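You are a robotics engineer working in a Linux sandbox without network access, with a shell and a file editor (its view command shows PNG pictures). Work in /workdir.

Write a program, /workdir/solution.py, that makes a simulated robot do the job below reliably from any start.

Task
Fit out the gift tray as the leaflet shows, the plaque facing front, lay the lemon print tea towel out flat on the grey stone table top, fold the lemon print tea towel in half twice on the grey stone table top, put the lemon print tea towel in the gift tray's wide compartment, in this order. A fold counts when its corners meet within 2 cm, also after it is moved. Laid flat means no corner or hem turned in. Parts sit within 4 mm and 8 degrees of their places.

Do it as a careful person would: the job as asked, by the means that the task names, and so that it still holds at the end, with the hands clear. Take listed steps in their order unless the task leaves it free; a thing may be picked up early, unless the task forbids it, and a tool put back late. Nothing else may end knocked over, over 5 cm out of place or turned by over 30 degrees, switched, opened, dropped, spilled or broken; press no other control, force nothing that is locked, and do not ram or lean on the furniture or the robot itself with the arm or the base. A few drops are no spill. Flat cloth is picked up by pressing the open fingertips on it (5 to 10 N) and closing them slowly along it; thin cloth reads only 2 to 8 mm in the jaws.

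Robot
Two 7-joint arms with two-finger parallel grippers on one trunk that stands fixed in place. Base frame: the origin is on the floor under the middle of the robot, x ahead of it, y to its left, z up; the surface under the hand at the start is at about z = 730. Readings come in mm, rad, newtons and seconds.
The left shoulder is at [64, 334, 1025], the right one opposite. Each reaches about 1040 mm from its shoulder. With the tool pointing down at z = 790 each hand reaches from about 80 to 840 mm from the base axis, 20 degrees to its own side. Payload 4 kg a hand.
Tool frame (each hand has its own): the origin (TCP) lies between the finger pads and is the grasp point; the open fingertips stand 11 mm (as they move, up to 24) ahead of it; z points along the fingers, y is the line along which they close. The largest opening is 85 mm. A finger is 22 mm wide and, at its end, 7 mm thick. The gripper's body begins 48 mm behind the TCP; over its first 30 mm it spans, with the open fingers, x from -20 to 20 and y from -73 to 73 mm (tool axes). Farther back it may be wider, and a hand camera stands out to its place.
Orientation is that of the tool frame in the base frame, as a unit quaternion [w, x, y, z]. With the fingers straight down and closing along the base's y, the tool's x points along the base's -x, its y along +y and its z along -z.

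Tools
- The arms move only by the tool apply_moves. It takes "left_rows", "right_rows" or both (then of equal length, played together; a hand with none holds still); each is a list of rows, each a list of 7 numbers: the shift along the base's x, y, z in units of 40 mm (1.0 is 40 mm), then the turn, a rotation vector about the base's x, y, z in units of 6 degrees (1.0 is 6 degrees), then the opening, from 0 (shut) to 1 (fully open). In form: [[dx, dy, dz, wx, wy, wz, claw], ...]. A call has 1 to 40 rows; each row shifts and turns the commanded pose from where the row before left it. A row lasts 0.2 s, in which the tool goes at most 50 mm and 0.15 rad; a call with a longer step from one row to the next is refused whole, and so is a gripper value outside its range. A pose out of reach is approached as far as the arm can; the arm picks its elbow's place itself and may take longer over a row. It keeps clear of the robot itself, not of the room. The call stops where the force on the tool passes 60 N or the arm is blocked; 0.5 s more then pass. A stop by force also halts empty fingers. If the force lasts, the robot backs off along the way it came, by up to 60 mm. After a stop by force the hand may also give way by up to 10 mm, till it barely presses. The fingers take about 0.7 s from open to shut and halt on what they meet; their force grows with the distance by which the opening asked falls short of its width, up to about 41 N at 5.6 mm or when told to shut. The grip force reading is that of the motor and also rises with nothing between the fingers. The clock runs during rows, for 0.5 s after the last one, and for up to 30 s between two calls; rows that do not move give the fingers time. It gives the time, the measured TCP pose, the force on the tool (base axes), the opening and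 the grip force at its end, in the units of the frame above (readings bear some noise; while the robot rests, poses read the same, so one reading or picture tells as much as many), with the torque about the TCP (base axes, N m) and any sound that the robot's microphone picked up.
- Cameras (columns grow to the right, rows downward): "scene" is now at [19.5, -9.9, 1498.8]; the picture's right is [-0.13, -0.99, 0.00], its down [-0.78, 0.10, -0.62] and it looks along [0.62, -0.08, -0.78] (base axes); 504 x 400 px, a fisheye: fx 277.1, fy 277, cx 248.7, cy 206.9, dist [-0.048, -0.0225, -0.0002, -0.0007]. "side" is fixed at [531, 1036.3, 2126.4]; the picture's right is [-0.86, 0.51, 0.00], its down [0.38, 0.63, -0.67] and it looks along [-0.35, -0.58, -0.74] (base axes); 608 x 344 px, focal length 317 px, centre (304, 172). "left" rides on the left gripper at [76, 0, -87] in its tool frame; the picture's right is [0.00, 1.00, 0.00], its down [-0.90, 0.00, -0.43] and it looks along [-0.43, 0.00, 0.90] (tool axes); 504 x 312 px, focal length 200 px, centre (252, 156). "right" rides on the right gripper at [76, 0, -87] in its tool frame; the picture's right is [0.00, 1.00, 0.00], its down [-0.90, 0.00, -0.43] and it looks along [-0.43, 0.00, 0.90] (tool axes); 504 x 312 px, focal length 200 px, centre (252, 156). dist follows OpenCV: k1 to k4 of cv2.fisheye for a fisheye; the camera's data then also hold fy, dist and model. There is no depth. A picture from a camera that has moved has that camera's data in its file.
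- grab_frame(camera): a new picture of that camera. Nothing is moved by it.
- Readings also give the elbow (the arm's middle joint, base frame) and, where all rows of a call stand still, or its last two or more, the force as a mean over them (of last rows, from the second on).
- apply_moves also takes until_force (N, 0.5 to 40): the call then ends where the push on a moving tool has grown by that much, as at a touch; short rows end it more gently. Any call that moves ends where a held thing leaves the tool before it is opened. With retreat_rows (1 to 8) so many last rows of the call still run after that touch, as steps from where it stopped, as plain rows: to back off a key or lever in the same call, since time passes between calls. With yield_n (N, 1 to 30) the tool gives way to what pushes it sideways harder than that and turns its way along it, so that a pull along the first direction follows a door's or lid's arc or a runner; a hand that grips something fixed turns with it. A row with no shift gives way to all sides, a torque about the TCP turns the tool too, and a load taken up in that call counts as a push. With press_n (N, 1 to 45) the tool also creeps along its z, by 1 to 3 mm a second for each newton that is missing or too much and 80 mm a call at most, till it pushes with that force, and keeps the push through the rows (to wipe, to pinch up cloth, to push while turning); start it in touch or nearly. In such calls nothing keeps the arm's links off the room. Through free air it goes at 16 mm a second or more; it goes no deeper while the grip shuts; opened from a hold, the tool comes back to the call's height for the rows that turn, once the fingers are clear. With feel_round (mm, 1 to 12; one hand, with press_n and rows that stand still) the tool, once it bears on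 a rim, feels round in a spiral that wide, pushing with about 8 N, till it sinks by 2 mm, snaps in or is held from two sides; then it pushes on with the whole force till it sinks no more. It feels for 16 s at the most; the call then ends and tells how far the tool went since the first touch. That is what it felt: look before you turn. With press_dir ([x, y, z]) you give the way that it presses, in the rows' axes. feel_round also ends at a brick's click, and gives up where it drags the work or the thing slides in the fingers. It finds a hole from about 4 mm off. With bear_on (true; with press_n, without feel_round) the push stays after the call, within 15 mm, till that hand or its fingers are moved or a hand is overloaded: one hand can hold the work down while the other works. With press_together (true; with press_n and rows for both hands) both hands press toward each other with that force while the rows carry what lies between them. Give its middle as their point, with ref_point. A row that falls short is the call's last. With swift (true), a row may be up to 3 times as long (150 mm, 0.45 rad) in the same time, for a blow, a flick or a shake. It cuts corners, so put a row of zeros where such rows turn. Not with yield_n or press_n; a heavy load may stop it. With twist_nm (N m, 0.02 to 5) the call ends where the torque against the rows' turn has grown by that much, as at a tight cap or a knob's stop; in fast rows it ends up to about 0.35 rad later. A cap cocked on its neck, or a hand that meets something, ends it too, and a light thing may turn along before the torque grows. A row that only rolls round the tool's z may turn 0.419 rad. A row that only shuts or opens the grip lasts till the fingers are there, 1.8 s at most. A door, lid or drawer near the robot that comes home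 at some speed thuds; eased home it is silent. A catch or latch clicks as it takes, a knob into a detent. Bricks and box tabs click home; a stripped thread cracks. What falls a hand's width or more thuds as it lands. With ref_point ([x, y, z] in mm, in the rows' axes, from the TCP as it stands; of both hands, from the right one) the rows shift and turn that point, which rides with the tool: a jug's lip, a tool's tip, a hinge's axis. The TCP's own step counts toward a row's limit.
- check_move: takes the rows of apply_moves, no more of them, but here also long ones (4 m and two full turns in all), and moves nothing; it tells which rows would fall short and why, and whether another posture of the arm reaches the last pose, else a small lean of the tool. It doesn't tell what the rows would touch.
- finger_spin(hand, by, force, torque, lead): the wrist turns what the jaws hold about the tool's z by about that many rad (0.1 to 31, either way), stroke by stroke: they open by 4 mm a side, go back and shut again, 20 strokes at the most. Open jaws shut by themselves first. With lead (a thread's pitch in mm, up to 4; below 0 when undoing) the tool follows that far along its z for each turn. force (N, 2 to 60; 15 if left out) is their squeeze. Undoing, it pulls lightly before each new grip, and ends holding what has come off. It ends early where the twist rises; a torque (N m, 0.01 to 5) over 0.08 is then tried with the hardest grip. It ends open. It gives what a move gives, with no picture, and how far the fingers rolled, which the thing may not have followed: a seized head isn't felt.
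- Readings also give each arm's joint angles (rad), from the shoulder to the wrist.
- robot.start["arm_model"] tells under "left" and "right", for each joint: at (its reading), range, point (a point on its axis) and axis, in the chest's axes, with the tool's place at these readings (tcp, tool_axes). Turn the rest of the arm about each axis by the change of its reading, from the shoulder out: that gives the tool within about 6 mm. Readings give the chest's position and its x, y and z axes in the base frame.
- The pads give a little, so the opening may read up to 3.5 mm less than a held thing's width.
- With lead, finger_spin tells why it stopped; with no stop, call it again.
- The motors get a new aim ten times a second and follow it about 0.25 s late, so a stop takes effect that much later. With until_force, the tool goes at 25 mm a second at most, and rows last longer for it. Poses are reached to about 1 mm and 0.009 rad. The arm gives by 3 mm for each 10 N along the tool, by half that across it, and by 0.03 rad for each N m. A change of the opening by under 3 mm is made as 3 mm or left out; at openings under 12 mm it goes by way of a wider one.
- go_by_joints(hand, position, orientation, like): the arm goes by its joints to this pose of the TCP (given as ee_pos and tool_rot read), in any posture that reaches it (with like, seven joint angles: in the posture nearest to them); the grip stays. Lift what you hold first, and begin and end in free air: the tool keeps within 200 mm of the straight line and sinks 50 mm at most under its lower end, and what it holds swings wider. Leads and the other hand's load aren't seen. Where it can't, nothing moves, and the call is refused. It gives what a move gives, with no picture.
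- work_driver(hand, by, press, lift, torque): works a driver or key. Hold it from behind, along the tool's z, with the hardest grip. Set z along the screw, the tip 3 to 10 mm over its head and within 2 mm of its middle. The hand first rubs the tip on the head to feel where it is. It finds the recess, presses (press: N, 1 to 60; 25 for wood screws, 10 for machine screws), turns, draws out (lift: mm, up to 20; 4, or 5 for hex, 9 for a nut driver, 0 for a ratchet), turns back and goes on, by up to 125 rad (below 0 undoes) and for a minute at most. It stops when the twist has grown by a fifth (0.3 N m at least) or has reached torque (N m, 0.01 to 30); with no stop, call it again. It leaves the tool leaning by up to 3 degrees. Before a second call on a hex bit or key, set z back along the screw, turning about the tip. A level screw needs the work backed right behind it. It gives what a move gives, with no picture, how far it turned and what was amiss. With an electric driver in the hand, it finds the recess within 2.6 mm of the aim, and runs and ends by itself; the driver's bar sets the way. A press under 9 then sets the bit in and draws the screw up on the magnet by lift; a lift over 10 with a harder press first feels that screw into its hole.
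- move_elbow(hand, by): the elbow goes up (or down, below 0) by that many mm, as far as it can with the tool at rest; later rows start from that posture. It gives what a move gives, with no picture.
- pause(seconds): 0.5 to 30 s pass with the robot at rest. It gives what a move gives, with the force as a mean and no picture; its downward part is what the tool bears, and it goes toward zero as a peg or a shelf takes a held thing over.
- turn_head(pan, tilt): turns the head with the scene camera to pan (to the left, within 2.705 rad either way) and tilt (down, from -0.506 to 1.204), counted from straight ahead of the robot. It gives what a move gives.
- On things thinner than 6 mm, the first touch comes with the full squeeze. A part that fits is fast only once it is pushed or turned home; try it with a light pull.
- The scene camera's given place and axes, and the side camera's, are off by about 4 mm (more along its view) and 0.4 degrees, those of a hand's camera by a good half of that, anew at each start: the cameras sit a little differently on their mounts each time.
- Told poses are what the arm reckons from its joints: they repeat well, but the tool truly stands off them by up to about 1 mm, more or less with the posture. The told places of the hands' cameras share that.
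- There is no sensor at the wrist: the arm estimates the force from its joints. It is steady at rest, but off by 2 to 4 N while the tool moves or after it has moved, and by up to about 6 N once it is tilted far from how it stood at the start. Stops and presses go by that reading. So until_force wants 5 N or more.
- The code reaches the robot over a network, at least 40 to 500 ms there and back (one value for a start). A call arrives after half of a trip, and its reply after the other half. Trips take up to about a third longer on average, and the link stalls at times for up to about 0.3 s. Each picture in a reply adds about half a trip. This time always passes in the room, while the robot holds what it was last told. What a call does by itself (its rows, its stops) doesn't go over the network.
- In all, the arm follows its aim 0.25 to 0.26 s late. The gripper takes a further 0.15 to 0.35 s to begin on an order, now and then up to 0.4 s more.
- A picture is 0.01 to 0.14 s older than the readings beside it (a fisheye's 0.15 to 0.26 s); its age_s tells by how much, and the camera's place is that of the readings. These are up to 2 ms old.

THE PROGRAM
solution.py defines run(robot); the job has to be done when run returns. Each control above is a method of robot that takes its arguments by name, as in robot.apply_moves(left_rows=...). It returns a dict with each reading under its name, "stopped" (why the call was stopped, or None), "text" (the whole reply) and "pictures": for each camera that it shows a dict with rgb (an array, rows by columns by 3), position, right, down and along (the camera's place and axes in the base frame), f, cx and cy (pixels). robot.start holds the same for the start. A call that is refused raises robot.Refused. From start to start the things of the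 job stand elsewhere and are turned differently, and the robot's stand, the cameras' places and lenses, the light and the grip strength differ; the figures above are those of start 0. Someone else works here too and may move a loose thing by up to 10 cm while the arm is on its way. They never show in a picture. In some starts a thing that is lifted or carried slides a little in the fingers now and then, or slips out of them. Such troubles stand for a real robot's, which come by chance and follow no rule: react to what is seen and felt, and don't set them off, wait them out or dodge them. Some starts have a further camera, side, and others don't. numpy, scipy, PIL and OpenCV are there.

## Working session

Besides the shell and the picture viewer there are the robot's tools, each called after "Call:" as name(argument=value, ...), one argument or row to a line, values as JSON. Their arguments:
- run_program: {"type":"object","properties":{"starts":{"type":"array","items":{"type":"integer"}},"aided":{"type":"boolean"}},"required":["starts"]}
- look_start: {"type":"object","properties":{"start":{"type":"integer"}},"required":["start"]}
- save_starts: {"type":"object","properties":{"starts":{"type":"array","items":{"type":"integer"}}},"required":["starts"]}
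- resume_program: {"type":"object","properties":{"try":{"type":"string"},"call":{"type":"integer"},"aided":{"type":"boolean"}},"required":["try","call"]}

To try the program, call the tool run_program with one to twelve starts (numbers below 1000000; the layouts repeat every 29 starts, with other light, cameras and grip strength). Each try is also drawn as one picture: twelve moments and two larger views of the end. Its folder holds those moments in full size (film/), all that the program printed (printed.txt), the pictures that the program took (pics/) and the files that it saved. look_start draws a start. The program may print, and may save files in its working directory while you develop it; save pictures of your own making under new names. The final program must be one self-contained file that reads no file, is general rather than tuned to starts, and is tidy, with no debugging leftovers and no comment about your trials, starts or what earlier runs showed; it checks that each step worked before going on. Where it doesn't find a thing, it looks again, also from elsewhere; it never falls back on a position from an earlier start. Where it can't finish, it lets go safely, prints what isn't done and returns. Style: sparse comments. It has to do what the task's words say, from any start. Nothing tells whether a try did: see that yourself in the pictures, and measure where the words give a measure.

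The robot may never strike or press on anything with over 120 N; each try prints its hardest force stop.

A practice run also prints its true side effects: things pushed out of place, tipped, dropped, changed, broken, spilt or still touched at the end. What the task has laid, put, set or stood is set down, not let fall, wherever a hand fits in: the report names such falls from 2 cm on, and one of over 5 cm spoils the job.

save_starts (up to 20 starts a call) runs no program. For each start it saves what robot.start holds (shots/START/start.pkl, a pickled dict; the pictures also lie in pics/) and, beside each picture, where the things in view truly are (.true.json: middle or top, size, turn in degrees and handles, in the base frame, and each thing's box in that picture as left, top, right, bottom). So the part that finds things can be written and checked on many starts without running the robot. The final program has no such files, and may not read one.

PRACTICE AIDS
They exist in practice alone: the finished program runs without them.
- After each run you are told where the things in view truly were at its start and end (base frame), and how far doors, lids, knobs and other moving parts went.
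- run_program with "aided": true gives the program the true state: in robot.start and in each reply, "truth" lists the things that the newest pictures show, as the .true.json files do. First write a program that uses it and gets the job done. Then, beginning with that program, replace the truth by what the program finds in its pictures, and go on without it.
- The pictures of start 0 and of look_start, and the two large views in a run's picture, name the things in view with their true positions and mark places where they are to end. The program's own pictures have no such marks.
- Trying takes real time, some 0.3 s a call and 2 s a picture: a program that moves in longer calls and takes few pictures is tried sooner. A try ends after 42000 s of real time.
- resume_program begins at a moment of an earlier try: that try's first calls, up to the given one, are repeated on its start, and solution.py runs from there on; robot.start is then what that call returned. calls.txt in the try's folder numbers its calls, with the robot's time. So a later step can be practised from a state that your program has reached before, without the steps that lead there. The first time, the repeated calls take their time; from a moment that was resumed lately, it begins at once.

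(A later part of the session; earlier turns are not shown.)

```bash
cd /workdir && cat src/t_cloth.py; cat xy.py; cat x31.py; cat ex.sh
```

```text
LONG, SHORT = 450.0, 314.0
STITCH, STRIPE, INSET, FLAP = 3.0, 14.0, 17.0, 53.0


def left_of(d):
    return np.cross(UP, d)


def unburnt(pic):
    """The picture with what is too bright for the camera counted as very bright."""
    colour = pic["colour"].copy()
    burnt = pic["rgb"][..., :2].min(-1) >= 249
    colour[burnt] *= np.maximum(1.35 / colour[burnt, :1], 1)
    return dict(pic, colour=colour)


def cloth_mask(colour, usable, step):
    """The towel and its stripe. Where glare takes the cream away, cloth is what is lighter than the table nearby."""
    light, yellow, red = tints(colour, 0.7)
    cream = opened((yellow > 0.13) & (red < 0.045) & (light > 0.3) & usable, 1)
    lemon = opened((yellow > 0.45) & (red < 0.03 + 0.08 * yellow) & usable, 1)
    bare = (usable & ~near(cream | (yellow < -0.16), 35 / step) & (light > 0.6)).astype(np.float32)
    ground = cv2.GaussianBlur(colour[..., 0] * bare, (0, 0), 25 / step) + 1e-4
    ground /= cv2.GaussianBlur(bare, (0, 0), 25 / step) + 1e-4
    bright = (colour[..., 0] > 1.13 * np.maximum(ground, 1)) & usable
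    around = cv2.morphologyEx(colour[..., 0], cv2.MORPH_CLOSE, disc(9 / step))
    stripe = (yellow < 0.03) & (colour[..., 0] < 0.72 * around) & closed(cream | bright, 9 / step)
    stripe |= (yellow < -0.2) & usable & near(cream | bright, 7 / step)
    glare = bright & (near(stripe, 11 / step) | near(lemon, 24 / step) | (yellow > 0.045) & near(lemon, 75 / step))
    parts = [b for b in blobs(closed(cream | stripe | lemon | glare, 2)) if (b & lemon).sum() > 300 / step ** 2]
    if not parts:
        raise Trouble("the towel is not in view")
    mask = opened(ndimage.binary_fill_holes(parts[0]), 2)
    return mask, stripe & mask


def outline_of(sheet, mask):
    """Evenly spaced points round a mask, with the mask to their left."""
    rim = max(cv2.findContours(mask.astype(np.uint8), cv2.RETR_EXTERNAL, cv2.CHAIN_APPROX_NONE)[0], key=len)
    line = sheet.point(ndimage.gaussian_filter1d(rim[:, 0, ::-1].astype(float), 1.5, axis=0, mode="wrap"))
    if np.cross(line, np.roll(line, -1, 0))[:, 2].sum() < 0:
        line = line[::-1]
    line = np.vstack([line, line[:1]])
    arc = np.r_[0, np.cumsum(np.linalg.norm(np.diff(line, axis=0), axis=1))]
    return np.stack([np.interp(np.arange(0, arc[-1], STITCH), arc, line[:, i]) for i in range(3)], 1)


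class Nook:
    """A point of the outline with the ways onward and back from it; true for a corner of the towel itself."""

    def __init__(self, index, tip, onward, back, true):
        self.index, self.tip, self.onward, self.back, self.true = index, tip, onward, back, true
        self.inward = unit(onward + back + 0.2 * left_of(onward - back))


class Line:
    """Two points to hang the towel from, left and right as seen toward its nearer end, with the flap between them and that end."""

    def __init__(self, left, right, flap, cost):
        self.ends, self.flap, self.cost = (left, right), flap, cost
        wide = norm(left - right) > SHORT + 10
        self.width, self.length = (LONG, SHORT) if wide else (SHORT, LONG)


class Cloth:
    """The towel as it shows from above: its outline, where that is a hem with its blue stripe, and its corners."""

    def __init__(self, sheet, colour, seen, allowed):
        self.sheet, self.colour, self.seen = sheet, colour, seen
        self.mask, self.stripe = cloth_mask(colour, seen & allowed, sheet.step)
        self.area = self.mask.sum() * sheet.step ** 2
        self.middle = sheet.points[self.mask].mean(0)
        self.depth = cv2.distanceTransform(self.mask.astype(np.uint8), cv2.DIST_L2, 5) * sheet.step
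        self.outline = outline_of(sheet, self.mask)
        way = unit(self.shifted(4) - self.shifted(-4))
        inside = self.outline + np.arange(5, 22, 1.5)[:, None, None] * left_of(way)
        striped = sheet.sample(self.stripe, inside).max(0) > 0.4
        self.hemmed = ndimage.uniform_filter1d(striped.astype(float), 11, mode="wrap") > 0.55
        a, b = unit(self.outline - self.shifted(-13)), unit(self.shifted(13) - self.outline)
        self.bend = np.degrees(np.arctan2(np.cross(a, b)[:, 2], (a * b).sum(1)))
        peaks = (self.bend > 52) & (self.bend == ndimage.maximum_filter1d(self.bend, 41, mode="wrap"))
        self.tips = [self.nook_at(k) for k in np.flatnonzero(peaks)]
        self.corners = [nook for nook in self.tips if nook.true]

    def shifted(self, count):
        return np.roll(self.outline, -count, 0)

    def nook_at(self, k):
        n, runs = len(self.outline), (np.arange(3, 24), -np.arange(3, 24))
        ways = [unit(self.outline[(k + run[15:]) % n].mean(0) - self.outline[(k + run[:5]) % n].mean(0)) for run in runs]
        true = min(self.hemmed[(k + run) % n].mean() for run in runs) > 0.7
        return Nook(k, self.outline[k], *ways, bool(true))

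    def hem_lines(self):
        """For each end of the towel, the line nearest to it that joins two straight hems, if there is one."""
        spots = np.flatnonzero(ndimage.minimum_filter1d(self.hemmed, 19, mode="wrap") & (abs(self.bend) < 16))
        if not len(spots):
            return
        points, ways = self.outline[spots], unit(self.shifted(10) - self.shifted(-10))[spots]
        along, across = (np.einsum("knx,kx->kn", self.outline - points[:, None], axis) for axis in (ways, left_of(ways)))
        ahead, behind = ((sense * along * (across < 45)).max(1) for sense in (1, -1))
        chords, forward = points - points[:, None], unit(ways[:, None] - ways)
        skew = abs((unit(chords) * forward).sum(-1))
        fits = (ways @ ways.T < -0.85) & ((chords * left_of(forward)).sum(-1) > 220) & (skew < 0.2)
        fits &= (np.minimum(ahead[:, None], behind) >= FLAP) & (np.maximum(ahead[:, None], behind) < 0.36 * (ahead + behind))
        while fits.any():
            i, j = np.unravel_index(np.where(fits, ahead[:, None] + behind + 100 * skew, np.inf).argmin(), fits.shape)
            end = np.roll(self.hemmed, -spots[i])[:(spots[j] - spots[i]) % len(self.outline)]
            sharp = sum(norm(corner.tip - points[k]) < 80 and self.blunt(corner) < 10 for corner in self.corners for k in (i, j))
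            flap = max(ahead[i], behind[j])
            yield Line(*(points[k] + INSET * left_of(ways[k]) for k in (j, i)), flap, flap / 20 - 2 * sharp - 3 * end.mean())
            fits &= forward @ forward[i, j] < 0.7

    def tip_lines(self, opening):
        """Lines between two outermost points; good ones are long, have little cloth ahead and hems behind them."""
        n, run = len(self.outline), np.arange(5, 40)
        for j, i in {tuple(int(np.argmax(self.outline @ direction(yaw + off))) for off in (50, -50)) for yaw in range(0, 360, 15)}:
            left, right = self.outline[[j, i]]
            forward = left_of(unit(right - left))
            worth = min(norm(left - right), SHORT) - max(norm(left - right) - LONG, 0) * 3 - 2 * ((self.outline - left) @ forward).max()
            worth += 90 * (self.hemmed[(j + run) % n].mean() + self.hemmed[i - run].mean())
            worth += 60 * sum(norm(corner.tip - tip) < 25 for corner in self.corners for tip in (left, right))
            yield Line(*(self.room_for(tip, forward, opening) for tip in (left, right)), 0, 20 - worth / 40)

    def room_for(self, tip, way, opening):
        """The point nearest to a tip at which both open fingertips stand on the cloth."""
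        grid = np.stack(np.meshgrid(np.arange(-90, 91, 2.0), np.arange(-90, 91, 2.0), [0.0]), -1).reshape(-1, 3)
        feet = np.array([s * (opening / 2 + 6) * way + t * 9 * left_of(way) for s in (-1, 1) for t in (-1, 1)])
        depth = self.sheet.sample(self.depth, tip + grid[:, None] + feet).min(1)
        return tip + grid[np.argmin(np.linalg.norm(grid, axis=1) + 1000 * (depth < 2))]

    def box(self):
        """The least rectangle round the outline: its frame, with y the axis nearer to the base's y, and its size."""
        middle, size, angle = cv2.minAreaRect(self.outline[:, :2].astype(np.float32))
        quarters = int(round(angle / 90))
        return Place(at(middle, self.middle[2]), angle - 90 * quarters), np.roll(size, quarters)

    def quad(self):
        """The four outermost points: near right, far right, far left, near left."""
        flat = self.box()[0].into(self.outline)
        return self.outline[np.argmax(flat[:, :2] @ np.array([[-1, 1, 1, -1], [-1, -1, 1, 1]]), 0)]

    def squared(self):
        """The same corners, taken where the sides next to them would meet."""
        quad, corners = self.quad(), []
        for corner, before, after in zip(quad, np.roll(quad, 1, 0), np.roll(quad, -1, 0)):
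            ways = unit([before - corner, after - corner])
            normals = np.array([left_of(way) for way in ways])[:, :2]
            points = np.array([self.rim(corner + 32 * way, inward)[:2] for way, inward in zip(ways, ways[::-1])])
            corners.append(at(np.linalg.pinv(normals) @ (normals * points).sum(1), corner[2]))
        return np.array(corners)

    def rim(self, point, inward):
        """Where the line through a point close to the outline crosses it."""
        line = self.outline - point
        close = (abs(line @ left_of(inward)) < 9) & (abs(line @ inward) < 60)
        return point + inward * (np.median(line[close] @ inward) if close.any() else 0)

    def outermost(self, point, way, radius):
        """The point of the outline round this one that lies farthest this way."""
        close = self.outline[np.linalg.norm(self.outline - point, axis=1) < radius]
        best = max(close, key=lambda p: p @ way, default=point)
        return best if norm(best - point) < radius - 2 * STITCH else point

    def across(self, a, b, inset):
        """On the line through two points close to the outline, the two that lie this far within it."""
        return np.array([self.rim(p, unit(q - p)) + inset * unit(q - p) for p, q in ((a, b), (b, a))])

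    def recess(self, k):
        """How far the corner of the top layer, known by its stripe, stays behind this one of the four outermost."""
        corner, after, _, before = np.roll(self.squared(), -k, 0)
        ways, depths, offsets = unit([before - corner, after - corner]), np.arange(5, 62.0), []
        for way, inward in zip(ways, ways[::-1]):
            share = self.sheet.sample(self.stripe, corner + depths[:, None, None] * inward + np.arange(36, 68.0)[:, None] * way).mean(1)
            offsets.append(max(depths[share > 0.45], default=np.inf) - STRIPE)
        return 1.4 * np.array(offsets)

    def blunt(self, corner):
        """How far a corner stays behind the point where its two hems would meet."""
        n = len(self.outline)
        a, b = (self.outline[(corner.index + run) % n].mean(0) for run in (np.arange(8, 24), -np.arange(8, 24)))
        normals = np.array([left_of(corner.onward), left_of(corner.back)])[:, :2]
        meet = np.linalg.lstsq(normals, [normals[0] @ a[:2], normals[1] @ b[:2]], rcond=None)[0]
        return float((corner.tip[:2] - meet) @ corner.inward[:2])

    def is_open(self):
        return len(self.corners) == 4 and self.hemmed.mean() > 0.9 and self.area > 0.6 * LONG * SHORT

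    def gathers(self):
        """For an open towel: by how much its most gathered side is short, and two points between which to pull that out."""
        tips = np.array([corner.tip - self.blunt(corner) * corner.inward for corner in self.corners])
        sides = np.linalg.norm(np.roll(tips, -1, 0) - tips, axis=1)
        short = np.maximum(np.roll([LONG, SHORT] * 2, int(sides[1::2].sum() > sides[::2].sum())) - sides, 1)
        k = short.argmax()
        a, b, c, d = np.roll(tips, -k, 0)
        share = max(short[k - 2] / (short[k] + short[k - 2]), 0.1)
        return short[k], self.across(a + share * (d - a), b + share * (c - b), 10)

    def is_oblong(self, size, slack):
        corners = self.squared()
        sides = np.linalg.norm(np.roll(corners, -1, 0) - corners, axis=1)
        return abs(sides - np.tile(size, 2)).max() < slack and abs(self.area / self.box()[1].prod() - 1) < 0.14

    def lies_flat(self, slack=9.0):
        return self.is_open() and self.hemmed.mean() > 0.98 and max(map(self.blunt, self.corners)) < 10 and self.gathers()[0] < slack
I=lambda v:str(np.round(np.nan_to_num(v,posinf=99)).astype(int).tolist()).replace(' ','')
def sides(c): q=c.squared(); return I([norm(q[i]-q[(i+1)%4]) for i in range(4)])
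class Late(Exception): pass
class Y(Dev):
    limit=6000; verbose=0; stage=''
    def snap(s,m,cams=(),fr=None):
        for h in cams: s.frame(h)
        fr=fr or s.pack
        P('  ',m,'c=%d'%len(LOG),gaps(s)[-1] if s.stage=='stow' else '',I(fr.into(cor(s))),I([fr.into(s.pos(h)+TIP*s.rot(h)[:,2]) for h in HANDS]),*[s.width(h) for h in HANDS])
    def unwind(s,h,limit=1.6):
        j=s.joints(h); n=len(LOG); super().unwind(h,limit)
        if len(LOG)>n: P('UNWIND',h,limit,n,L(j),L(s.joints(h)))
    def next_lay(s,c):
        if time.time()-T0>s.limit: raise Late
        return super().next_lay(c)
    def pinch_both(s,lift,o,shear=0):
        if shear: P('   shear %.0f'%shear)
        super().pinch_both(lift,o,shear)
    def named(s,name,f,*a):
        s.stage=name
        try: return f(*a)
        except Trouble as e: P('X',name,str(e)[:130]); raise
        finally: s.stage=''
    def first_fold(s,*a): return s.named('f1',super().first_fold,*a)
    def second_fold(s,*a): return s.named('f2',super().second_fold,*a)
    def stow(s,*a): return s.named('stow',super().stow,*a)
    def take_out(s): P('TAKE OUT'); return s.named('out',super().take_out)
    def trace(s,flap,h,*a):
        s.tracer=h; super().trace(flap,h,*a); s.tracer=None; s.snap('traced',(h,))
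    tracer=None
    def move(s,*a,**k):
        r=super().move(*a,**k)
        if s.tracer and s.verbose: s.snap('.',(s.tracer,))
        return r
    def unroll(s,h,*a):
        s.snap('unroll',HANDS if s.verbose else (h,)); super().unroll(h,*a)
    def folded(s,size,*a):
        try: return super().folded(size,*a)
        finally:
            c=s.last; two=size==QUARTERED
            P('FOLD%d'%(1+two),sides(c),'%.2f'%(c.area/c.box()[1].prod()),*[I(c.recess(k)) for k in (0,3)[two:]],'gap',gaps(s)[-1] if two else I(gaps(s)[:2]),'c=%d'%len(LOG))
    def view_tray(s):
        c,off=super().view_tray(); k=np.linalg.norm(c.quad()-s.tray.out([-141,-128,0]),axis=1).argmin()
        P('TRAY %.2f'%(off[c.mask]<(103,136)).all(1).mean(),sides(c),I(c.recess(k)),'gap',gaps(s)[-1],I(s.tray.into(cor(s))),round(tw(s)['top_z']-730),'c=%d'%len(LOG)); return c,off
@guarded
def run(robot):
    g=Y(robot)
    try:
        g.fit_out(); P('TOWEL'); g.clear_bed(); g.towel=1
    except Trouble as e:
        P('TOWEL'); P('TRAY FAILED',e,'c=%d'%len(LOG)); return
    try: g.pack_towel(); P('STOWED c=%d r=%.0f'%(len(LOG),time.time()-T0))
    except (Trouble,Late) as e:
        P('FAILED',repr(e)); return
    try: g.tidy(); P('DONE c=%d r=%.0f'%(len(LOG),time.time()-T0))
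    except Trouble as e: P('TIDY FAILED',e)
    g.gaze(g.tray.origin); P('END gap',gaps(g)[-1],I(plc(thing(g,'wooden gift')).into(cor(g))))
(cat xy.py $1; echo "PARAMS=$2") > x_.py; python3 build.py x_.py $3 $4 && python3 -m py_compile solution.py
```

```bash
cd /workdir && cat src/i_fitter.py; cut -c1-220 runs/074_start184/out.txt | head -50; echo ======; cut -c1-220 runs/074_start189/out.txt | head -50
```

```text
PITCHES = np.arange(-80, 81, 10)
AHEAD, PLAY, SAG = 10.0, 9.0, 34.0
CARRY_HEIGHT = 150.0


def from_front(place):
    """The target, distance, yaws and pitch of a look at a standing plate's face."""
    return place.origin, 190, place.yaw + 180 + np.array([0, 20, -20, 40, -40]), 52


class Holds:
    """What each way for a hand to hold a part in one place costs, by pitch and by the side of the camera."""

    def __init__(self, mover, part, place, h=FITS):
        self.part, self.place, self.hand = part, place, h
        self.sides = np.arange(0, 360, 15 if part.round else 90)
        self.costs = np.full((len(PITCHES), len(self.sides)), np.inf)
        low = [name for name in mover.solids if name not in ("room", "leaflet")]
        for i, j in np.ndindex(self.costs.shape):
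            p, R = self.pose(i, j)
            opening = part.across(self.sides[j]) + PLAY
            if opening < JAW and R[2, 2] < -0.55 and mover.arm[h].strain(p, R) < 1:
                points, radii = mover.arm[h].balls(p, R, opening)
                if (points[:, 2] - radii).min() > mover.floor() + 1:
                    self.costs[i, j] = mover.cost(h, p, R, opening, (part.name,), (0, 80), 5) + (PITCHES[i] / 70) ** 2
            if np.isfinite(self.costs[i, j]):
                self.costs[i, j] += 3 * max(0, 1 - mover.clearance(h, p, R, opening, low) / 18) ** 2 + 8 * R[2, 1] ** 2

    def pose(self, i, j, place=None, held=None):
        """A plate that lies flat is taken by its edges with the lowest corners of the fingers."""
        place = place or self.place
        R = place.R @ tool(self.sides[j], PITCHES[i])
        if held is None:
            held = [-10 * np.tanh(9 * R[2, 0]), 0, 20] - 4 * R[2] if self.part.lies_flat(place) else AHEAD * UP
        return place.out(self.part.grip) - R @ held, R


class Carry:
    """The best way to take a part from one place to another: a pitch, and a side at either end."""

    def __init__(self, source, target, extra=0.0):
        self.source, self.target, self.part, self.hand = source, target, source.part, source.hand
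        costs = source.costs[:, :, None] + target.costs[:, None, :]
        if not self.part.round:
            period = 180 if self.part is DIVIDER else 360
            costs += np.where((source.sides[:, None] - target.sides) % period, np.inf, 4 * (source.sides % 180 == 0))
        self.cost = costs.min() + extra
        self.pitch, self.first, self.last = np.unravel_index(costs.argmin(), costs.shape)
        self.across = self.part.across(source.sides[self.first])
        self.held = AHEAD * UP

    def start(self, place=None):
        return self.source.pose(self.pitch, self.first, place)

    def end(self, place=None):
        return self.target.pose(self.pitch, self.last, place, self.held)


class Fitter(Finder):
    """Brings the parts to their seats."""

    def settle(self, h, p, R):
        """Takes out what the arm falls short of a pose."""
        self.go(h, p, R)
        for _ in range(2):
            if not self.there(h, p, R, 0.7, 0.3):
                self.go(h, self.aim[h][0] + 0.9 * (p - self.pos(h)), R @ self.rot(h).T @ self.aim[h][1])

    def bench(self, part, h):
        """A free spot, in the tray or on the board, at which a part is set down to be taken anew."""
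        others = [each.name for each in PARTS if each is not part]
        if h == FITS:
            spots = [self.tray.out([-44, y, TRAY_FLOOR]) for y in (0, -55, 55)]
        else:
            spots = [self.board.out([56, y, BOARD_TOP]) for y in (0, -45, 45)]
        return max(spots, key=lambda spot: min(self.room(spot + 20 * UP, others), 60))

    def detours(self, source, seat):
        """Carries to the bench. A lying part may first have to be laid another way round."""
        part, h = source.part, source.hand
        spot = self.bench(part, h)
        for yaw in [0] if part.round else self.tray.yaw + np.array([-37, 37]) if part is DIVIDER else range(0, 360, 20):
            place = part.resting(spot, yaw)
            with suppress(Trouble):
                if part is PLAQUE:
                    self.view_pose(FITS, *from_front(place))
                yield Carry(source, Holds(self, part, place, h), Carry(Holds(self, part, place), seat).cost + 2 + 2 * (h != FITS))
        for swing in (0, 50, -50, 90, -90) if source.costs[abs(PITCHES) < 55].min() > 4 else ():
            place = part.resting(spot, self.arm[FITS].azimuth(spot) + 180 * part.round + swing, True)
            yield Carry(source, Holds(self, part, place, h), Holds(self, part, place).costs[abs(PITCHES) < 55].min() + 7)

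    def plan(self, part):
        place, seat = self.places[part], Holds(self, part, self.seat(part))
        source = Holds(self, part, place)
        carries = [Carry(source, seat, 0 if place.tilt < 3 else np.inf)]
        if carries[0].cost > 2:
            carries += self.detours(source, seat)
            if part is not DIVIDER and self.table.into(place.origin)[1] > 100:
                carries += self.detours(Holds(self, part, place, other(FITS)), seat)
        best = min(carries, key=lambda carry: carry.cost)
        if best.cost == np.inf:
            raise Trouble(f"the {part.name} cannot be reached")
        return best, best.target is seat

    def sighted(self, carry, opening):
        """Looks at the part from close by, just before it is taken."""
        h, part, place = carry.hand, carry.part, carry.source.place
        p, R = carry.start()
        if part is DIVIDER:
            yaw = self.arm[h].azimuth(place.origin)
            pic = self.look(h, place.origin, 230, yaw + wrap(2 * (place.yaw - yaw)) / 2 + np.array([0, 180, 20, -20, 40, -40]), 10)
        elif part is PLAQUE and place.tilt < 45:
            pic = self.look(h, *from_front(place))
        elif unit(place.origin - p - R @ (CAMERA_AT - 40 * UP))[2] > -0.35 or part is PLAQUE:
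            pic = self.look(h, place.origin, 190)
        else:
            self.travel(h, p - 40 * R[:, 2], R, self.floor() + CARRY_HEIGHT, opening)
            pic = self.frame(h)
        found = self.confirmed(pic, part, place, 20 if part is DIVIDER else 9)
        if found and part.round and place.tilt == 0:
            found = self.confirmed(pic, part, self.rest(part, found.origin, found.yaw))
        if found is None:
            raise Trouble(f"the {part.name} is not where it was")
        return self.centred(pic, found) if part is DIVIDER else found

    def pick(self, carry):
        h, part, across = carry.hand, carry.part, carry.across
        opening = across + max([PLAY] + [w for w in (14, 22) if self.clearance(h, *carry.start(), across + w, (part.name,)) > 3])
        place = self.sighted(carry, opening)
        p, R = carry.start(place)
        way = -UP if part.lies_flat(place) else R[:, 2]
        if not self.there(h, p - 40 * way, R, 15, 20) or not part.round:
            self.travel(h, p - 50 * way, R, self.floor() + CARRY_HEIGHT, opening)
        self.settle(h, p - 34 * way, R)
        if part.lies_flat(place):
            self.touch(h, self.aim[h][0] + 44 * way)
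            self.go(h, self.pos(h) + 2.5 * UP)
        elif self.touch(h, self.aim[h][0] + 34 * way, 12):
            raise Trouble(f"the fingers meet something at the {part.name}")
        self.grip(h, max(across - 9, 0))
        if not max(across - 8, 0.8) < self.width(h) < across + 4:
            raise Trouble(f"the {part.name} is not in the fingers")
        p, R = self.pose(h)
        self.load[h] = (place.out(part.corners) - p) @ R
        carry.held = (place.out(part.grip) - p) @ R * [1, 0, 1]
        del self.solids[part.name]
        self.go(h, self.aim[h][0] + 24 * UP, step=12)

    def hover(self, h, p, R):
        width = self.width(h)
        self.travel(h, p, R, self.floor() + CARRY_HEIGHT)
        if self.width(h) < width - 2.5:
            raise Slipped("the part is no longer in the fingers")

    def release(self, h):
        self.aim[h] = self.aim[h] if self.there(h, *self.aim[h], 3) else self.pose(h)
        self.load.pop(h, None)
        with suppress(Slipped):
            self.grip(h, min(self.width(h) + PLAY + 1, JAW))
        p, R = self.aim[h]
        with suppress(Slipped):
            self.move({h: [(p - 34 * R[:, 2], R), (p - 34 * R[:, 2] + 30 * UP, R)]}, step=18)

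    def set_down(self, carry, place):
        p, R = carry.end(place)
        self.hover(carry.hand, p + SAG * UP, R)
        self.touch(carry.hand, p - 6 * UP)
        self.release(carry.hand)
        self.note(carry.part, place)

    def insert(self, carry):
        """Lowers the part into its seat, a plate with a slight stir that lets both its ends in; tells whether it went down."""
        part = carry.part
        for looked_again in (False, True):
            p, R = carry.end(self.seat(part))
            self.hover(FITS, p + (part.depth + 45) * UP, R)
            if self.follow_tray(self.frame(FITS)) or looked_again:
                break
            self.find_tray()
        p, R = carry.end(self.seat(part))
        self.settle(FITS, p + (part.depth + SAG) * UP, R)
        (mouth, R), claw = self.aim[FITS], self.claw[FITS]
        mouth = mouth - SAG * UP
        stir = [] if part.round else [mouth + 1.6 * direction(50 * k) + (1 - k / 2) * UP for k in range(15)] + [mouth - 7 * UP]
        self.move({FITS: [(q, R) for q in stir + [mouth - (part.depth + 9) * UP]]}, until_force=7)
        if self.pos(FITS)[2] > p[2] + 3:
            feel = {"feel_round": 3} if self.pos(FITS)[2] > p[2] + 7 else {}
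            self.play({FITS: [(*self.aim[FITS], claw)] * 5}, press_n=14, press_dir=DOWN, **feel)
        return self.pos(FITS)[2] < p[2] + 3.5 + part.depth / 4

    def is_near_seat(self, part, mm, degrees):
        place = self.places[part]
        return norm(place.origin - self.seat(part).origin) < mm and min(place.tilt, 180 - place.tilt * (part is DIVIDER)) < degrees

    def is_seated(self, part):
        yaws = self.tray.yaw + np.array([0, 20, -20, 180, 160, 200, 40, -40, 140, 220, 90, -90])
        pic = self.look(FITS, self.tray.out([80, -15 * (part is PLAQUE), INSERT_TOP]), 250, yaws, 36)
        if not self.follow_tray(pic):
            pic = self.find_tray()
        return self.confirmed(pic, part, self.seat(part), 12 if part is DIVIDER else 5) is not None

    def advance(self, part):
        """Takes a part to its seat, or to where it can be taken better; tells whether it is seated."""
        carry, final = self.plan(part)
        if carry.hand != FITS:
            self.park(FITS)
        self.pick(carry)
        if not final:
            self.set_down(carry, carry.target.place)
        elif any(self.insert(carry) for attempt in range(2)) or part is not DIVIDER:
            self.release(FITS)
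            self.note(part, self.seat(part))
            if not self.is_seated(part):
                raise Trouble(f"the {part.name} does not sit right")
            return True
        else:
            self.set_down(carry, part.resting(self.bench(part, FITS), self.tray.yaw + 37))
        return False

    def clear_hands(self):
        for h in HANDS:
            if h in self.load or self.pos(h)[2] < self.floor() + 90:
                self.release(h)
        if self.arm["left"].azimuth(self.pos("left")) < 50:
            self.park("left", 55)

    def fit(self, part):
        last = None if part in self.places else self.board.origin
        for attempt in range(10):
            try:
                if last is not None:
                    self.locate(part, last)
                    if self.is_near_seat(part, 6, 20) and (self.is_seated(part) or self.is_near_seat(part, 4, 8)):
                        return
                if self.advance(part):
                    return
                last = None
            except Lost:
                raise
            except Trouble:
                held = [self.pos(h) for h in self.load]
                last = held[0] if held else self.places.get(part, self.board).origin
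            self.clear_hands()
        raise Trouble(f"the {part.name} is not in its place")

    def fit_out(self):
        pic = self.survey()
        self.note(DIVIDER, self.board.inner([60, 0, BOARD_TOP + 23]))
        self.note(PLAQUE, self.board.inner([-27.6, 121.5, BOARD_TOP + 30], -90))
        for k, part in enumerate(PARTS):
            self.take_stock(self.find_board() if k else pic, PARTS[k:])
            self.fit(part)
divider r cost 0.0 0 w6 seat c33
    see [-0.4, 1.1, 0.0]
    down True -0.0 []
    seated True [-0.0, 0.9, 0.0] 0
plaque r cost 5.3 -30 w60 seat c61
    see [-0.3, -0.6, 0.0]
  ! 86 ['stopped in row 5 (right hand): it sank and bears again, or is held from two sides; the commanded pose is now the measured one']
    down True -3.2 ['press_n', 'feel_round']
    unconfirmed 0.76 [-1.8, -6.3, 0.0] true [-2.8, 0.1, 0.0] tilt8/0
    seated False [1.9, 3.6, 0.0] 8
    TROUBLE plaque does not sit right c93 [273.0, -380.0, 132.0] 84.7
    peer 0.79 [1.2, -0.1, -0.9] tilt8/6
    unconfirmed 0.77 [-2.0, -6.3, 0.0] true [-2.7, 0.7, 0.0] tilt8/0
    seated False [1.9, 3.6, 0.0] 8
plaque r cost 10.1 -10 w60 bench0 c100
    see [1.3, -0.4, -0.9] tilt8/6
  ! 112 ['stopped in row 3 (right hand): the arm was blocked; the commanded pose is now the measured one']
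  ! 121 ['stopped in row 2 (right hand): the held thing left the tool; the commanded pose is now the measured one']
    TROUBLE ing slips out of the fingers c121 [136.0, -545.0, 91.0] 50.9
    peer 0.79 [0.9, -0.8, -1.0] tilt8/6
    unconfirmed 0.77 [-2.0, -6.3, 0.0] true [-3.1, -0.1, 0.0] tilt8/0
    seated False [1.9, 3.6, 0.0] 8
plaque r cost 10.1 -10 w60 bench0 c134
    see [0.7, -1.0, -1.0] tilt8/6
  ! 144 ['stopped in row 5 (right hand): the arm was blocked; the commanded pose is now the measured one']
plaque r cost 4.0 -10 w60 seat c157
    see [-0.1, 0.6, 0.0]
  ! 171 ['stopped in row 9 (right hand): the held thing left the tool; the commanded pose is now the measured one']
    TROUBLE ing slips out of the fingers c171 [224.0, -479.0, 149.0] 49.2
    peer 0.38 [250.0, -389.4, 155.9] tilt90/138
    peer 0.41 [-44.9, -311.9, 306.0] tilt90/45
    peer 0.38 [214.4, -365.0, 79.3] tilt90/12
    peer 0.30 [-290.7, -322.5, 8.7] tilt90/42
    peer 0.30 [-357.5, -461.1, 47.3] tilt90/110
  ! 237 ['stopped in row 3 (right hand): the arm was blocked; the commanded pose is now the measured one']
    peer 0.24 [-25.4, -22.2, 6.3] tilt90/94
    peer 0.49 [104.6, -396.3, 129.0] tilt90/13
TOWEL
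TRAY FAILED the plaque is not to be seen c=247
======
stock ['candle']
divider r cost 0.0 0 w6 seat c24
    see [0.7, 0.0, 0.0]
  ! 39 ['stopped in row 5 (right hand): it sank and bears again, or is held from two sides; the commanded pose is now the measured one']
    down True -0.7 ['press_n', 'feel_round']
    seated True [0.6, 1.2, 0.0] 0
stock ['candle']
plaque r cost 0.0 0 w4 seat c47
    see [-0.3, -0.2, 0.0]
    down True 0.3 []
    seated True [0.4, -0.1, 0.0] 0
stock ['candle']
    peer 0.80 [-0.1, 0.3, 1.0]
candle r cost 0.0 0 w39 seat c77
    see [1.0, -0.5, 1.0]
    down True -0.2 []
    seated True [1.6, 0.9, 2.0] 0
green cup l cost 4.4 30 w41 bench0 c100
    see [-2.2, 2.4, -0.3] tilt78/79
  ! 112 ['stopped in row 4 (left hand): the held thing left the tool; the commanded pose is now the measured one']
    TROUBLE ing slips out of the fingers c112 [262.0, -130.0, 350.0] 85.2
    peer 0.97 [0.2, -0.1, -0.3] tilt78/79
green cup r cost 3.2 -50 w41 bench0 c124
    see [0.2, 0.1, -0.3] tilt78/79
  ! 132 ['stopped in row 2 (right hand): the held thing left the tool; the commanded pose is now the measured one']
    TROUBLE ing slips out of the fingers c132 [270.0, 428.0, 55.0] 31.6
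    peer 0.97 [-0.2, -0.3, -0.3] tilt78/79
green cup r cost 4.0 -50 w41 bench0 c142
    see [-0.1, -0.0, -0.3] tilt78/79
green cup r cost 0.0 0 w41 seat c155
    see [-0.4, 0.5, 0.0]
    down True 0.3 []
    seated True [1.8, -0.0, 0.0] 0
yellow cup l cost 4.4 30 w41 bench0 c177
    see [-1.6, 1.7, -0.3] tilt78/79
yellow cup r cost 0.0 0 w41 seat c192
    see [8.0, 0.1, 12.0]
    down True -2.2 []
    unconfirmed 0.36 [-5.1, -4.8, 0.0] true [-4.2, 9.5, 1.0] tilt51/0
    seated False [-6.1, -5.2, 1.0] 51
    TROUBLE yellow cup does not sit right c209 [219.0, -367.0, 132.0] 85.2
    peer 0.49 [-47.2, -501.1, 15.7] tilt51/79
    peer 0.44 [-42.7, -514.5, 3.9] tilt51/138
    peer 0.45 [28.7, -533.7, 15.7] tilt51/79
    peer 0.54 [-41.8, -510.5, 0.6] tilt51/141
    peer 0.62 [43.2, -441.4, 40.0] tilt51/74
    peer 0.71 [38.8, -548.3, 10.8] tilt51/144
    peer 0.64 [27.4, -545.1, 1.2] tilt51/106
    peer 0.45 [-28.8, -527.3, -12.2] tilt51/85
TOWEL
```

```bash
cd /workdir && cat src/h_parts.py
```

```text
FITS = "right"
SLIDE, SPIN, FREE = (0, 1), (0, 1, 5), (0, 1, 2, 3, 4, 5)


def ranked(scored):
    return sorted(scored, key=lambda pair: -pair[1])


def lathe(*profile):
    """Pieces (corner points, coloured) of a turned body, from rows of (height, radius, coloured above)."""
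    circles = [(np.array([at(r * direction(a), z) for a in range(0, 360, 15)]), shown) for z, r, shown in profile]
    return [(np.vstack([a, b]), shown) for (a, shown), (b, _) in zip(circles, circles[1:])]


def painted(canvas, pic, corner, place, pieces):
    """Draws convex pieces, the nearest last, on a cut-out of a picture that is three times enlarged."""
    canvas, eye = canvas.copy(), place.into(pic["position"])[2]
    uv = (project(pic, place.out([points for points, _ in pieces])) - corner) * 3 + 1
    for k in np.argsort([-abs(points[:, 2].mean() - eye) for points, _ in pieces]):
        cv2.fillConvexPoly(canvas, cv2.convexHull(np.round(16 * uv[k].clip(-3000, 3000)).astype(np.int32)), pieces[k][1], shift=4)
    return canvas


def plaque_print():
    """Spots on the plaque's face and their colours: a lemon, leaves and a word within a dark border."""
    y, z = grid_of(np.arange(-29, 29.5), np.arange(-16, 29.5)).T
    colours = np.tile([1.0, 0.95, 0.85], (len(y), 1))
    green, yellow = (0.2, 0.45, 0.15), (1.0, 0.85, 0.15)
    for a, b, wide, high, colour in ((-11.5, 7.5, 4, 7, green), (-9.5, 24, 6, 4, green), (9.5, 17, 5, 6, green),
                                     (3.3, 9.5, 7.5, 11.5, yellow), (0, -10, 19, 3, (0.7, 0.68, 0.68))):
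        colours[np.hypot((y - a) / wide, (z - b) / high) < 1] = colour
    colours[np.maximum(abs(y), z) == 28] = (0.2, 0.2, 0.4)
    colours = ndimage.gaussian_filter(colours.reshape(59, -1, 3), (0.8, 1.3, 0)).reshape(-1, 3)
    return np.c_[0 * y + 2, y, z], colours - colours.mean(0)


class Part:
    """A thing that goes into the tray. Its frame is at its middle, with z up and a plate's face toward x."""

    enough = 0.77
    patches = [(False, (0, 0, 24)), (False, (0, 0, 10)), (True, (0, 0, 0)), (True, (0, 0, -11))]

    def __init__(self, name, colour, half, pieces, grip, seat, seat_yaw=0, lying=90, sunk=(8, INSERT_TOP)):
        self.name, self.colour, self.half, self.pieces = name, colour, np.array(half, float), pieces
        self.grip, self.seat, self.seat_yaw, self.lying = grip * UP, at(seat, sunk[0] + half[2]), seat_yaw, lying
        self.round, self.depth = half[0] == half[1], sunk[1] - sunk[0]
        self.corners = grid_of(*[(-1, 1)] * 3) * self.half

    def resting(self, ground, yaw, lying=False):
        return Place(ground + min(self.half[0], 19.3) * UP, yaw, self.lying) if lying else Place(ground + self.half[2] * UP, yaw)

    def lies_flat(self, place):
        return not self.round and abs(place.R[2, 0]) > 0.95

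    def solid(self, place):
        if self.round and place.tilt < 10:
            return post(place.origin, self.half[0], self.half[2])
        return box(place, -self.half, self.half)

    def across(self, side):
        return 2 * self.half[0 if side % 180 else 1]

    def likeness(self, pic):
        if self.colour not in pic:
            pic[self.colour] = likeness(pic["colour"], self.colour) * pic["free"]
        return pic[self.colour]

    def judge(self, pic, near, tray):
        """A score, up to 1, for how well the part at a place close to this one explains the picture."""
        uv = project(pic, near.out(self.corners + 10 * np.sign(self.corners)))
        size = pic["free"].shape[::-1]
        low, high = np.clip(uv.min(0), 0, size).astype(int), np.clip(uv.max(0), 0, size).astype(int)
        if (high - low).min() < 4:
            return lambda place: 0.0
        seen, free = (image[low[1]:high[1], low[0]:high[0]] for image in (self.likeness(pic), pic["free"]))
        blank = np.zeros(3 * np.array(seen.shape), np.float32)
        if self.round:
            blank = painted(blank, pic, low, tray.inner(at(self.seat, INSERT_TOP)), RING) * seen.repeat(3, 0).repeat(3, 1)
        seen = cv2.GaussianBlur(seen - blank[1::3, 1::3], (0, 0), 0.9)

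        def score(place):
            drawn = cv2.resize(painted(blank, pic, low, place, self.pieces) - blank, seen.shape[::-1], interpolation=cv2.INTER_AREA)
            in_view = ramp(abs(drawn * free).sum() / (abs(drawn).sum() + 1), -0.6, 0.7)
            drawn = cv2.GaussianBlur(drawn * free, (0, 0), 0.9)
            return in_view * (drawn * seen).sum() / np.sqrt(((drawn ** 2).sum() + 1) * ((seen ** 2).sum() + 1))
        return score


class Plaque(Part):
    enough = 0.64
    patches = [(lying, (2, 3.3, 9.5)) for lying in (False, True)]
    spots, colours = plaque_print()

    def judge(self, pic, near, tray):
        def score(place):
            eye = unit(place.into(pic["position"]))
            uv = project(pic, place.out(self.spots)).astype(np.float32)[None]
            free = cv2.remap(pic["free"], uv, None, cv2.INTER_NEAREST)[0] > 0
            if eye[0] < 0.2 or free.mean() < 0.6:
                return 0.0
            seen = cv2.remap(pic["colour"], uv, None, cv2.INTER_LINEAR)[0, free]
            return float(unit((seen - seen.mean(0)).ravel()) @ unit(self.colours[free].ravel()))
        return score


RING = lathe((0, RING_RADIUS + 2, 1), (0, 14, 0), (0.1, 14, 0))
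CUP = lathe((-26, 13, 1), (-14, 15, 1), (3, 18.5, 0), (19, 19.6, 1), (26, 20.3, 1)) + lathe((26, 17.3, 0), (26, 17.3, 0))
LEMON = lathe((-25, 15, 1), (-13, 16, 1), (-5, 18.7, 1), (3, 19.5, 1), (11, 17.7, 1), (18, 13, 1), (24, 5, 1))
SLAT = [(grid_of((-3, 3), (-133, 133), (-23, 23)), 1)]
DIVIDER = Part("divider", "brown", (3, 133, 23), SLAT, 8, GROOVES, sunk=(TRAY_FLOOR, TRAY_TOP))
PLAQUE = Plaque("plaque", "yellow", (2, 30, 30), [], 18, SLOT, -90, lying=-90)
CANDLE = Part("candle", "orange", (19.5, 19.5, 25), LEMON, 6, RINGS["orange"])
CUPS = [Part(colour + " cup", colour, (20.3, 20.3, 26), CUP, 14, RINGS[colour], lying=79) for colour in ("green", "yellow", "blue")]
PARTS = [DIVIDER, PLAQUE, CANDLE] + CUPS


class Finder(Surveyor):
    """Finds the parts, standing or lying."""

    def __init__(self, robot):
        super().__init__(robot)
        self.places = {}

    def note(self, part, place):
        self.places[part], self.solids[part.name] = place, [part.solid(place)]

    def seat(self, part):
        return self.tray.inner(part.seat, part.seat_yaw)

    def rest(self, part, p, yaw=0.0, lying=False):
        """Where a part over p would rest."""
        seat = self.seat(part).origin
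        if norm(at(p, seat[2]) - seat) < 9 and not lying:
            return Place(at(p, seat[2]), yaw)
        board, tray = (place.into(at(p, 0))[:2] for place in (self.board, self.tray))
        if all(abs(tray) < (142, 130)):
            top = INSERT_TOP if tray[0] > 58 else TRAY_FLOOR
        else:
            top = BOARD_TOP * all(abs(board) < BOARD_HALF + 7 * (not lying))
        return part.resting(at(p, self.floor() + top), yaw, lying)

    def fitted(self, pics, part, place, freedom=None):
        """The place near this one that explains the pictures best, and its score."""
        judges = [part.judge(pic, place, self.tray) for pic in pics]
        freedom = freedom or (SLIDE if part.round and place.tilt < 10 else SPIN)
        axes = (np.eye(6) * np.repeat([1, 57 / part.half.max()], 3))[list(freedom)]
        misfit = lambda x: -np.mean([judge(place.moved(x @ axes)) for judge in judges])
        start = min(grid_of(*[range(-6, 7, 3)] * 2) @ np.eye(2, len(axes)), key=misfit)
        simplex = start + 2.5 * np.eye(len(axes) + 1, len(axes))
        best = minimize(misfit, start, method="Nelder-Mead", options=dict(initial_simplex=simplex, xatol=0.08, fatol=1, maxfev=60 * len(axes)))
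        return place.moved(best.x @ axes), -best.fun

    def guesses(self, pic, part):
        """Places at which the part would give the patches of its colour."""
        on_table = box(self.table, (0, -TABLE_HALF, 0), (640, TABLE_HALF + 20, 99))(on_level(pic, pixels(pic), self.floor() + 25)) < 0
        mask = (part.likeness(pic) > 0.4) & on_table
        if part not in CUPS:
            mask = opened(mask, 1 + (part is CANDLE))
        for blob in blobs(near(mask, 2), 60):
            outline = cv2.convexHull(pixels(pic)[blob & mask].astype(np.float32))[:, 0]
            spot = on_level(pic, outline.mean(0), self.floor() + 25)
            for lying, patch in part.patches:
                spots = on_level(pic, outline, self.rest(part, spot, 0, lying).out(patch)[2])
                middle, sides, yaw = cv2.minAreaRect(spots[:, :2].astype(np.float32))
                yaws = [yaw + 90 * (sides[0] > sides[1])] if part is DIVIDER else range(0, 360, 360 if part.round and not lying else 20)
                if max(sides) > 0.45 * part.half.max():
                    places = [self.rest(part, middle, yaw, lying) for yaw in yaws]
                    yield [place.moved(np.r_[at(-place.R @ patch, 0), 0, 0, 0]) for place in places]

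    def sightings(self, pic, part):
        """Places at which the part may rest, with their scores, the likeliest first. The towel's lemons resemble a lying yellow cup."""
        found = []
        for places in self.guesses(pic, part):
            judge = part.judge(pic, places[0], self.tray)
            found.append(ranked((place, judge(place)) for place in places)[0])
        found = [self.fitted([pic], part, place) for place, _ in ranked(found)[:10]]
        return ranked((place, score - 0.15 * (part is CUPS[1] and place.tilt > 45)) for place, score in found)

    def take_stock(self, pic, parts):
        for part in parts:
            for place, score in self.sightings(pic, part)[:1] if part.round else ():
                if score > part.enough:
                    self.note(part, place)

    def peer(self, part, place, eye):
        """From two slanting close looks, the place of a part that may lean or lie on something, and its score."""
        facing = part is PLAQUE and place.tilt < 45
        middle = place.yaw + 180 if facing else self.arm[FITS].azimuth(place.origin)
        swings = np.array([70, 50, 90, 30, 110, 10, -20]) / (1 + facing)
        pics = [self.look(FITS, place.origin, 210, middle + side * swings, 52 if facing else 30) for side in (-1, 1)]
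        turned = [place.R]
        if part is not PLAQUE:
            turned += [Place(UP, place.yaw + yaw, tilt).R for tilt in range(0, 181, 20) for yaw in range(0, 360, 30 if part.round else 360)]
        found, ray = [], (eye - place.origin) / (eye - place.origin)[2]
        for rise in range(-16, 49, 8):
            places = [Place(place.origin + rise * ray, 0, R=R) for R in turned]
            judges = [part.judge(pic, places[0], self.tray) for pic in pics]
            found += ranked((each, sum(judge(each) for judge in judges)) for each in places)[:2]
        place, score = ranked(self.fitted(pics, part, each, FREE) for each, _ in ranked(found)[:5])[0]
        yaws = [place.yaw, place.yaw + 180, heading(place.R[:, 2]), heading(-place.R[:, 2])]
        rests = [self.rest(part, place.origin, yaw, 45 < place.tilt < 135) for yaw in yaws]
        return ranked([(place, score - (1 if part is CANDLE and place.tilt > 135 else 0.03))] + [self.fitted(pics, part, each) for each in rests])[0]

    def suspects(self, part, last):
        """Where the part may be, each with the place it was seen from: near its last place first, then all over the table."""
        if part is PLAQUE:
            yield self.places[part], self.places[part].origin + UP
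        u, v, _ = np.clip(self.table.into(last), [170, -380, 0], [380, 420, 0])
        for spot in ((v, u), (330, 200), (60, 200), (-200, 200), (-400, 200), (480, 250), (150, 420), (-150, 420)):
            with suppress(Trouble):
                pic = self.overview(*spot, 80 * ramp(spot[0], -400, 0))
                yield from [(place, pic["position"]) for place, score in self.sightings(pic, part)[:3] if score > 0.68 * part.enough]

    def locate(self, part, last):
        tried = []
        for place, eye in self.suspects(part, last):
            if all(norm(place.origin - spot) > 20 for spot in tried):
                tried.append(place.origin)
                with suppress(Trouble):
                    place, score = self.peer(part, place, eye)
                    if score > part.enough:
                        return self.note(part, place)
        raise Lost(f"the {part.name} is not to be seen")

    def confirmed(self, pic, part, place, within=9.0):
        """The place of a part as a close picture shows it, None if it isn't about there."""
        found, score = self.fitted([pic], part, place)
        return found if score > 0.77 * part.enough and norm(found.origin - place.origin) < within else None

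    def centred(self, pic, place):
        """The standing divider, shifted along its length till it lies between the ends of its top edge."""
        ends = np.array([[0, 1, 0], [0, -1, 0]])
        offsets, clear = falls(pic, -pic["colour"][..., 1], place.out((ends + UP) * DIVIDER.half), ends @ place.R.T, 9)
        return place.inner(offsets @ ends / 2) if clear.all() else place
```

```bash
cd /workdir && ls runs/074_start184 runs/074_start184/pics | tr '\n' ' '; echo; ls runs/074_start189/pics | tr '\n' ' '; echo; cat sb.py; sed -n 75,95p runs/074_start184/calls.txt | cut -c1-200; cat dev.py | head -120
```

```text
runs/074_start184: calls.txt film film.png log.pkl out.txt pics printed.txt solution.py  runs/074_start184/pics: 000_left.json 000_left.png 000_right.json 000_right.png 000_scene.json 000_scene.png 000_side.json 000_side.png 005_scene.json 005_scene.png 009_right.json 009_right.png 011_scene.json 011_scene.png 014_right.json 014_right.png 015_scene.json 015_scene.png 025_right.json 025_right.png 029_right.json 029_right.png 035_right.json 035_right.png 042_right.json 042_right.png 046_right.json 046_right.png 061_right.json 061_right.png 073_right.json 073_right.png 078_right.json 078_right.png 081_right.json 081_right.png 095_right.json 095_right.png 098_right.json 098_right.png 103_right.json 103_right.png 118_right.json 118_right.png 121_right.json 121_right.png 123_right.json 123_right.png 126_right.json 126_right.png 128_right.json 128_right.png 160_right.json 160_right.png 162_right.json 162_right.png 164_right.json 164_right.png 166_right.json 166_right.png 193_right.json 193_right.png 210_right.json 210_right.png 213_right.json 213_right.png 216_right.json 216_right.png 222_right.json 222_right.png 225_right.json 225_right.png 231_right.json 231_right.png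 233_right.json 233_right.png 235_right.json 235_right.png 237_right.json 237_right.png 243_right.json 243_right.png 246_right.json 246_right.png 250_right.json 250_right.png 254_right.json 254_right.png 256_right.json 256_right.png 259_right.json 259_right.png 263_right.json 263_right.png 265_right.json 265_right.png 267_right.json 267_right.png 272_right.json 272_right.png 283_right.json 283_right.png 286_right.json 286_right.png 288_right.json 288_right.png 
000_left.json 000_left.png 000_right.json 000_right.png 000_scene.json 000_scene.png 000_side.json 000_side.png 005_scene.json 005_scene.png 007_right.json 007_right.png 010_scene.json 010_scene.png 013_right.json 013_right.png 014_scene.json 014_scene.png 021_right.json 021_right.png 023_right.json 023_right.png 027_right.json 027_right.png 031_right.json 031_right.png 034_right.json 034_right.png 044_right.json 044_right.png 057_right.json 057_right.png 061_right.json 061_right.png 064_right.json 064_right.png 076_right.json 076_right.png 087_right.json 087_right.png 091_right.json 091_right.png 093_right.json 093_right.png 096_right.json 096_right.png 100_right.json 100_right.png 104_right.json 104_right.png 113_right.json 113_right.png 123_right.json 123_right.png 127_right.json 127_right.png 131_left.json 131_left.png 148_right.json 148_right.png 151_right.json 151_right.png 155_right.json 155_right.png 157_right.json 157_right.png 168_right.json 168_right.png 171_right.json 171_right.png 175_right.json 175_right.png 177_right.json 177_right.png 192_right.json 192_right.png 200_right.json 200_right.png 210_right.json 210_right.png 213_right.json 213_right.png 217_left.json 217_left.png 232_right.json 232_right.png 241_right.json 241_right.png 248_right.json 248_right.png 252_right.json 252_right.png 255_right.json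 255_right.png 257_right.json 257_right.png 262_right.json 262_right.png 266_right.json 266_right.png 271_right.json 271_right.png 275_right.json 275_right.png 280_right.json 280_right.png 282_right.json 282_right.png 285_right.json 285_right.png 291_right.json 291_right.png 293_right.json 293_right.png 296_right.json 296_right.png 301_right.json 301_right.png 304_right.json 304_right.png 306_right.json 306_right.png 309_right.json 309_right.png 311_right.json 311_right.png 313_right.json 313_right.png 317_right.json 317_right.png 319_right.json 319_right.png 322_right.json 322_right.png 326_right.json 326_right.png 328_right.json 328_right.png 
"""sb.py RUN scale cols start:first-last[:cam] ...: grabbed pictures of several starts"""
from lib import *
k=float(sys.argv[2]); sel=[]
for a in sys.argv[4:]:
    s,r,*cam=a.split(':'); run=f'{sys.argv[1]}_start{s}'; lo,hi=map(int,(r+'-'+r).split('-')[:2]); L=pickle.load(open(f'runs/{run}/log.pkl','rb'))
    fs=[f for f in sorted(glob.glob(f'runs/{run}/pics/*.png')) if not os.path.basename(f).startswith('000')]
    idx=[i+1 for i,e in enumerate(L) if e[0]=='grab_frame']
    if len(fs)!=len(idx): print('count',len(fs),len(idx))
    sel+=[(f,f'{s} {c} {f[-9:-4]}') for f,c in zip(fs[-len(idx):],idx) if lo<=c<=hi and (not cam or cam[0] in f.split('/')[-1])]
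cv2.imwrite('v/b.png',mont([cv2.resize(cv2.imread(f)[20:280,62:442],None,fx=k,fy=k,interpolation=cv2.INTER_AREA) for f,c in sel],int(sys.argv[3]),[c for f,c in sel]))
75 162.8 s apply_moves
76 164.7 s apply_moves
77 165.0 s grab_frame
78 167.9 s apply_moves
79 170.1 s apply_moves
80 171.1 s apply_moves
81 171.5 s grab_frame
82 172.7 s apply_moves
83 174.5 s apply_moves
84 175.6 s apply_moves
85 179.0 s apply_moves
86 194.1 s apply_moves
87 195.5 s apply_moves
88 197.2 s apply_moves
89 200.6 s apply_moves
90 202.0 s move_elbow
91 207.2 s apply_moves
92 209.6 s move_elbow
93 210.1 s grab_frame
94 212.7 s apply_moves
95 213.9 s move_elbow
from lib import *
class Fake:
    def __init__(s,st): s.start=st
def world(s):
    t=truth(s); g=Mover(Fake(start(s)))
    T=t['grey stone table top']; yaw=T['yaw']-90
    g.table=Place(at(T['top'],730)-390*direction(yaw),yaw)
    g.solids['room']=[box(g.table,(-2000,-1500,-800),(2000,-590,2000))]
    for n,k in (('wooden gift tray','tray'),('cup board','board'),('gift tray leaflet','leaflet')):
        if n not in t: print(s,"no",k); g.solids[k]=[box(g.table,(3000,0,0),(3001,1,1))]; continue
        o=t[n]; sz=np.array(o['size']); pl=Place(at(o['centre'],730),o['yaw'])
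        g.solids[k]=[box(pl,(-sz[0]/2,-sz[1]/2,-50),(sz[0]/2,sz[1]/2,sz[2]))]
    return g,t
def quat(R):
    x,y,z,w=Rotation.from_matrix(R).as_quat(); return [w,x,y,z]
def replay(run,cls=None):
    """yields (g, camera, prepared pic, file) for the pictures of a logged run"""
    import re
    s=int(run.split('start')[1].rstrip('/'))%29
    g0,t=world(s); g=(cls or Seer)(Fake(start(s))); g.table=g0.table; g.solids=g0.solids
    L=pickle.load(open(run+'/log.pkl','rb'))
    fs=sorted(f for f in glob.glob(run+'/pics/*.png') if '/000_' not in f)
    k=0
    for name,a,r,_ in L:
        g.now.update(r)
        if name=='grab_frame':
            f=fs[k]; k+=1
            yield g,a['camera'],g.prepared(a['camera'],loadpic(f)),f
def u8(c): return np.clip(c*150,0,255).astype(np.uint8)[::-1,::-1,::-1].copy()
def show_cloth(c,crop=True,extra=()):
    im=np.clip(c.colour*150,0,255).astype(np.uint8)[...,::-1].copy(); im[~c.seen]//=3
    e=cv2.morphologyEx(c.mask.astype(np.uint8),cv2.MORPH_GRADIENT,np.ones((2,2)))>0; im[e]=(255,0,255)
    ix=lambda p:np.round(c.sheet.index(p)[...,::-1]).astype(np.int32)
    for k,h in enumerate(c.hems):
        cv2.polylines(im,[ix(h.line)],False,[(0,0,255),(0,255,0),(255,255,0),(0,160,255),(255,255,255)][min(k,4)],1)
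        p,d=along_line(h.line,h.length/2); cv2.line(im,tuple(map(int,ix(p))),tuple(map(int,ix(p+left_of(d)*min(h.side,1.5)*20))),(0,0,0),1)
    for n in c.corners: cv2.circle(im,tuple(map(int,ix(n.tip))),5,(0,0,255),1)
    for p in extra: cv2.drawMarker(im,tuple(map(int,ix(np.array(p)))),(0,0,0),cv2.MARKER_TILTED_CROSS,8)
    if crop:
        w=crop if crop is not True else 300; m=ix(c.middle); im=cv2.getRectSubPix(im,(w,w),(float(m[0]),float(m[1])))
    return im[::-1,::-1].copy()
```

```bash
cd /workdir && python3 sb.py 074 1.0 4 184:60-110 184:150-200 189:192-225
```

```text
(no output)
```

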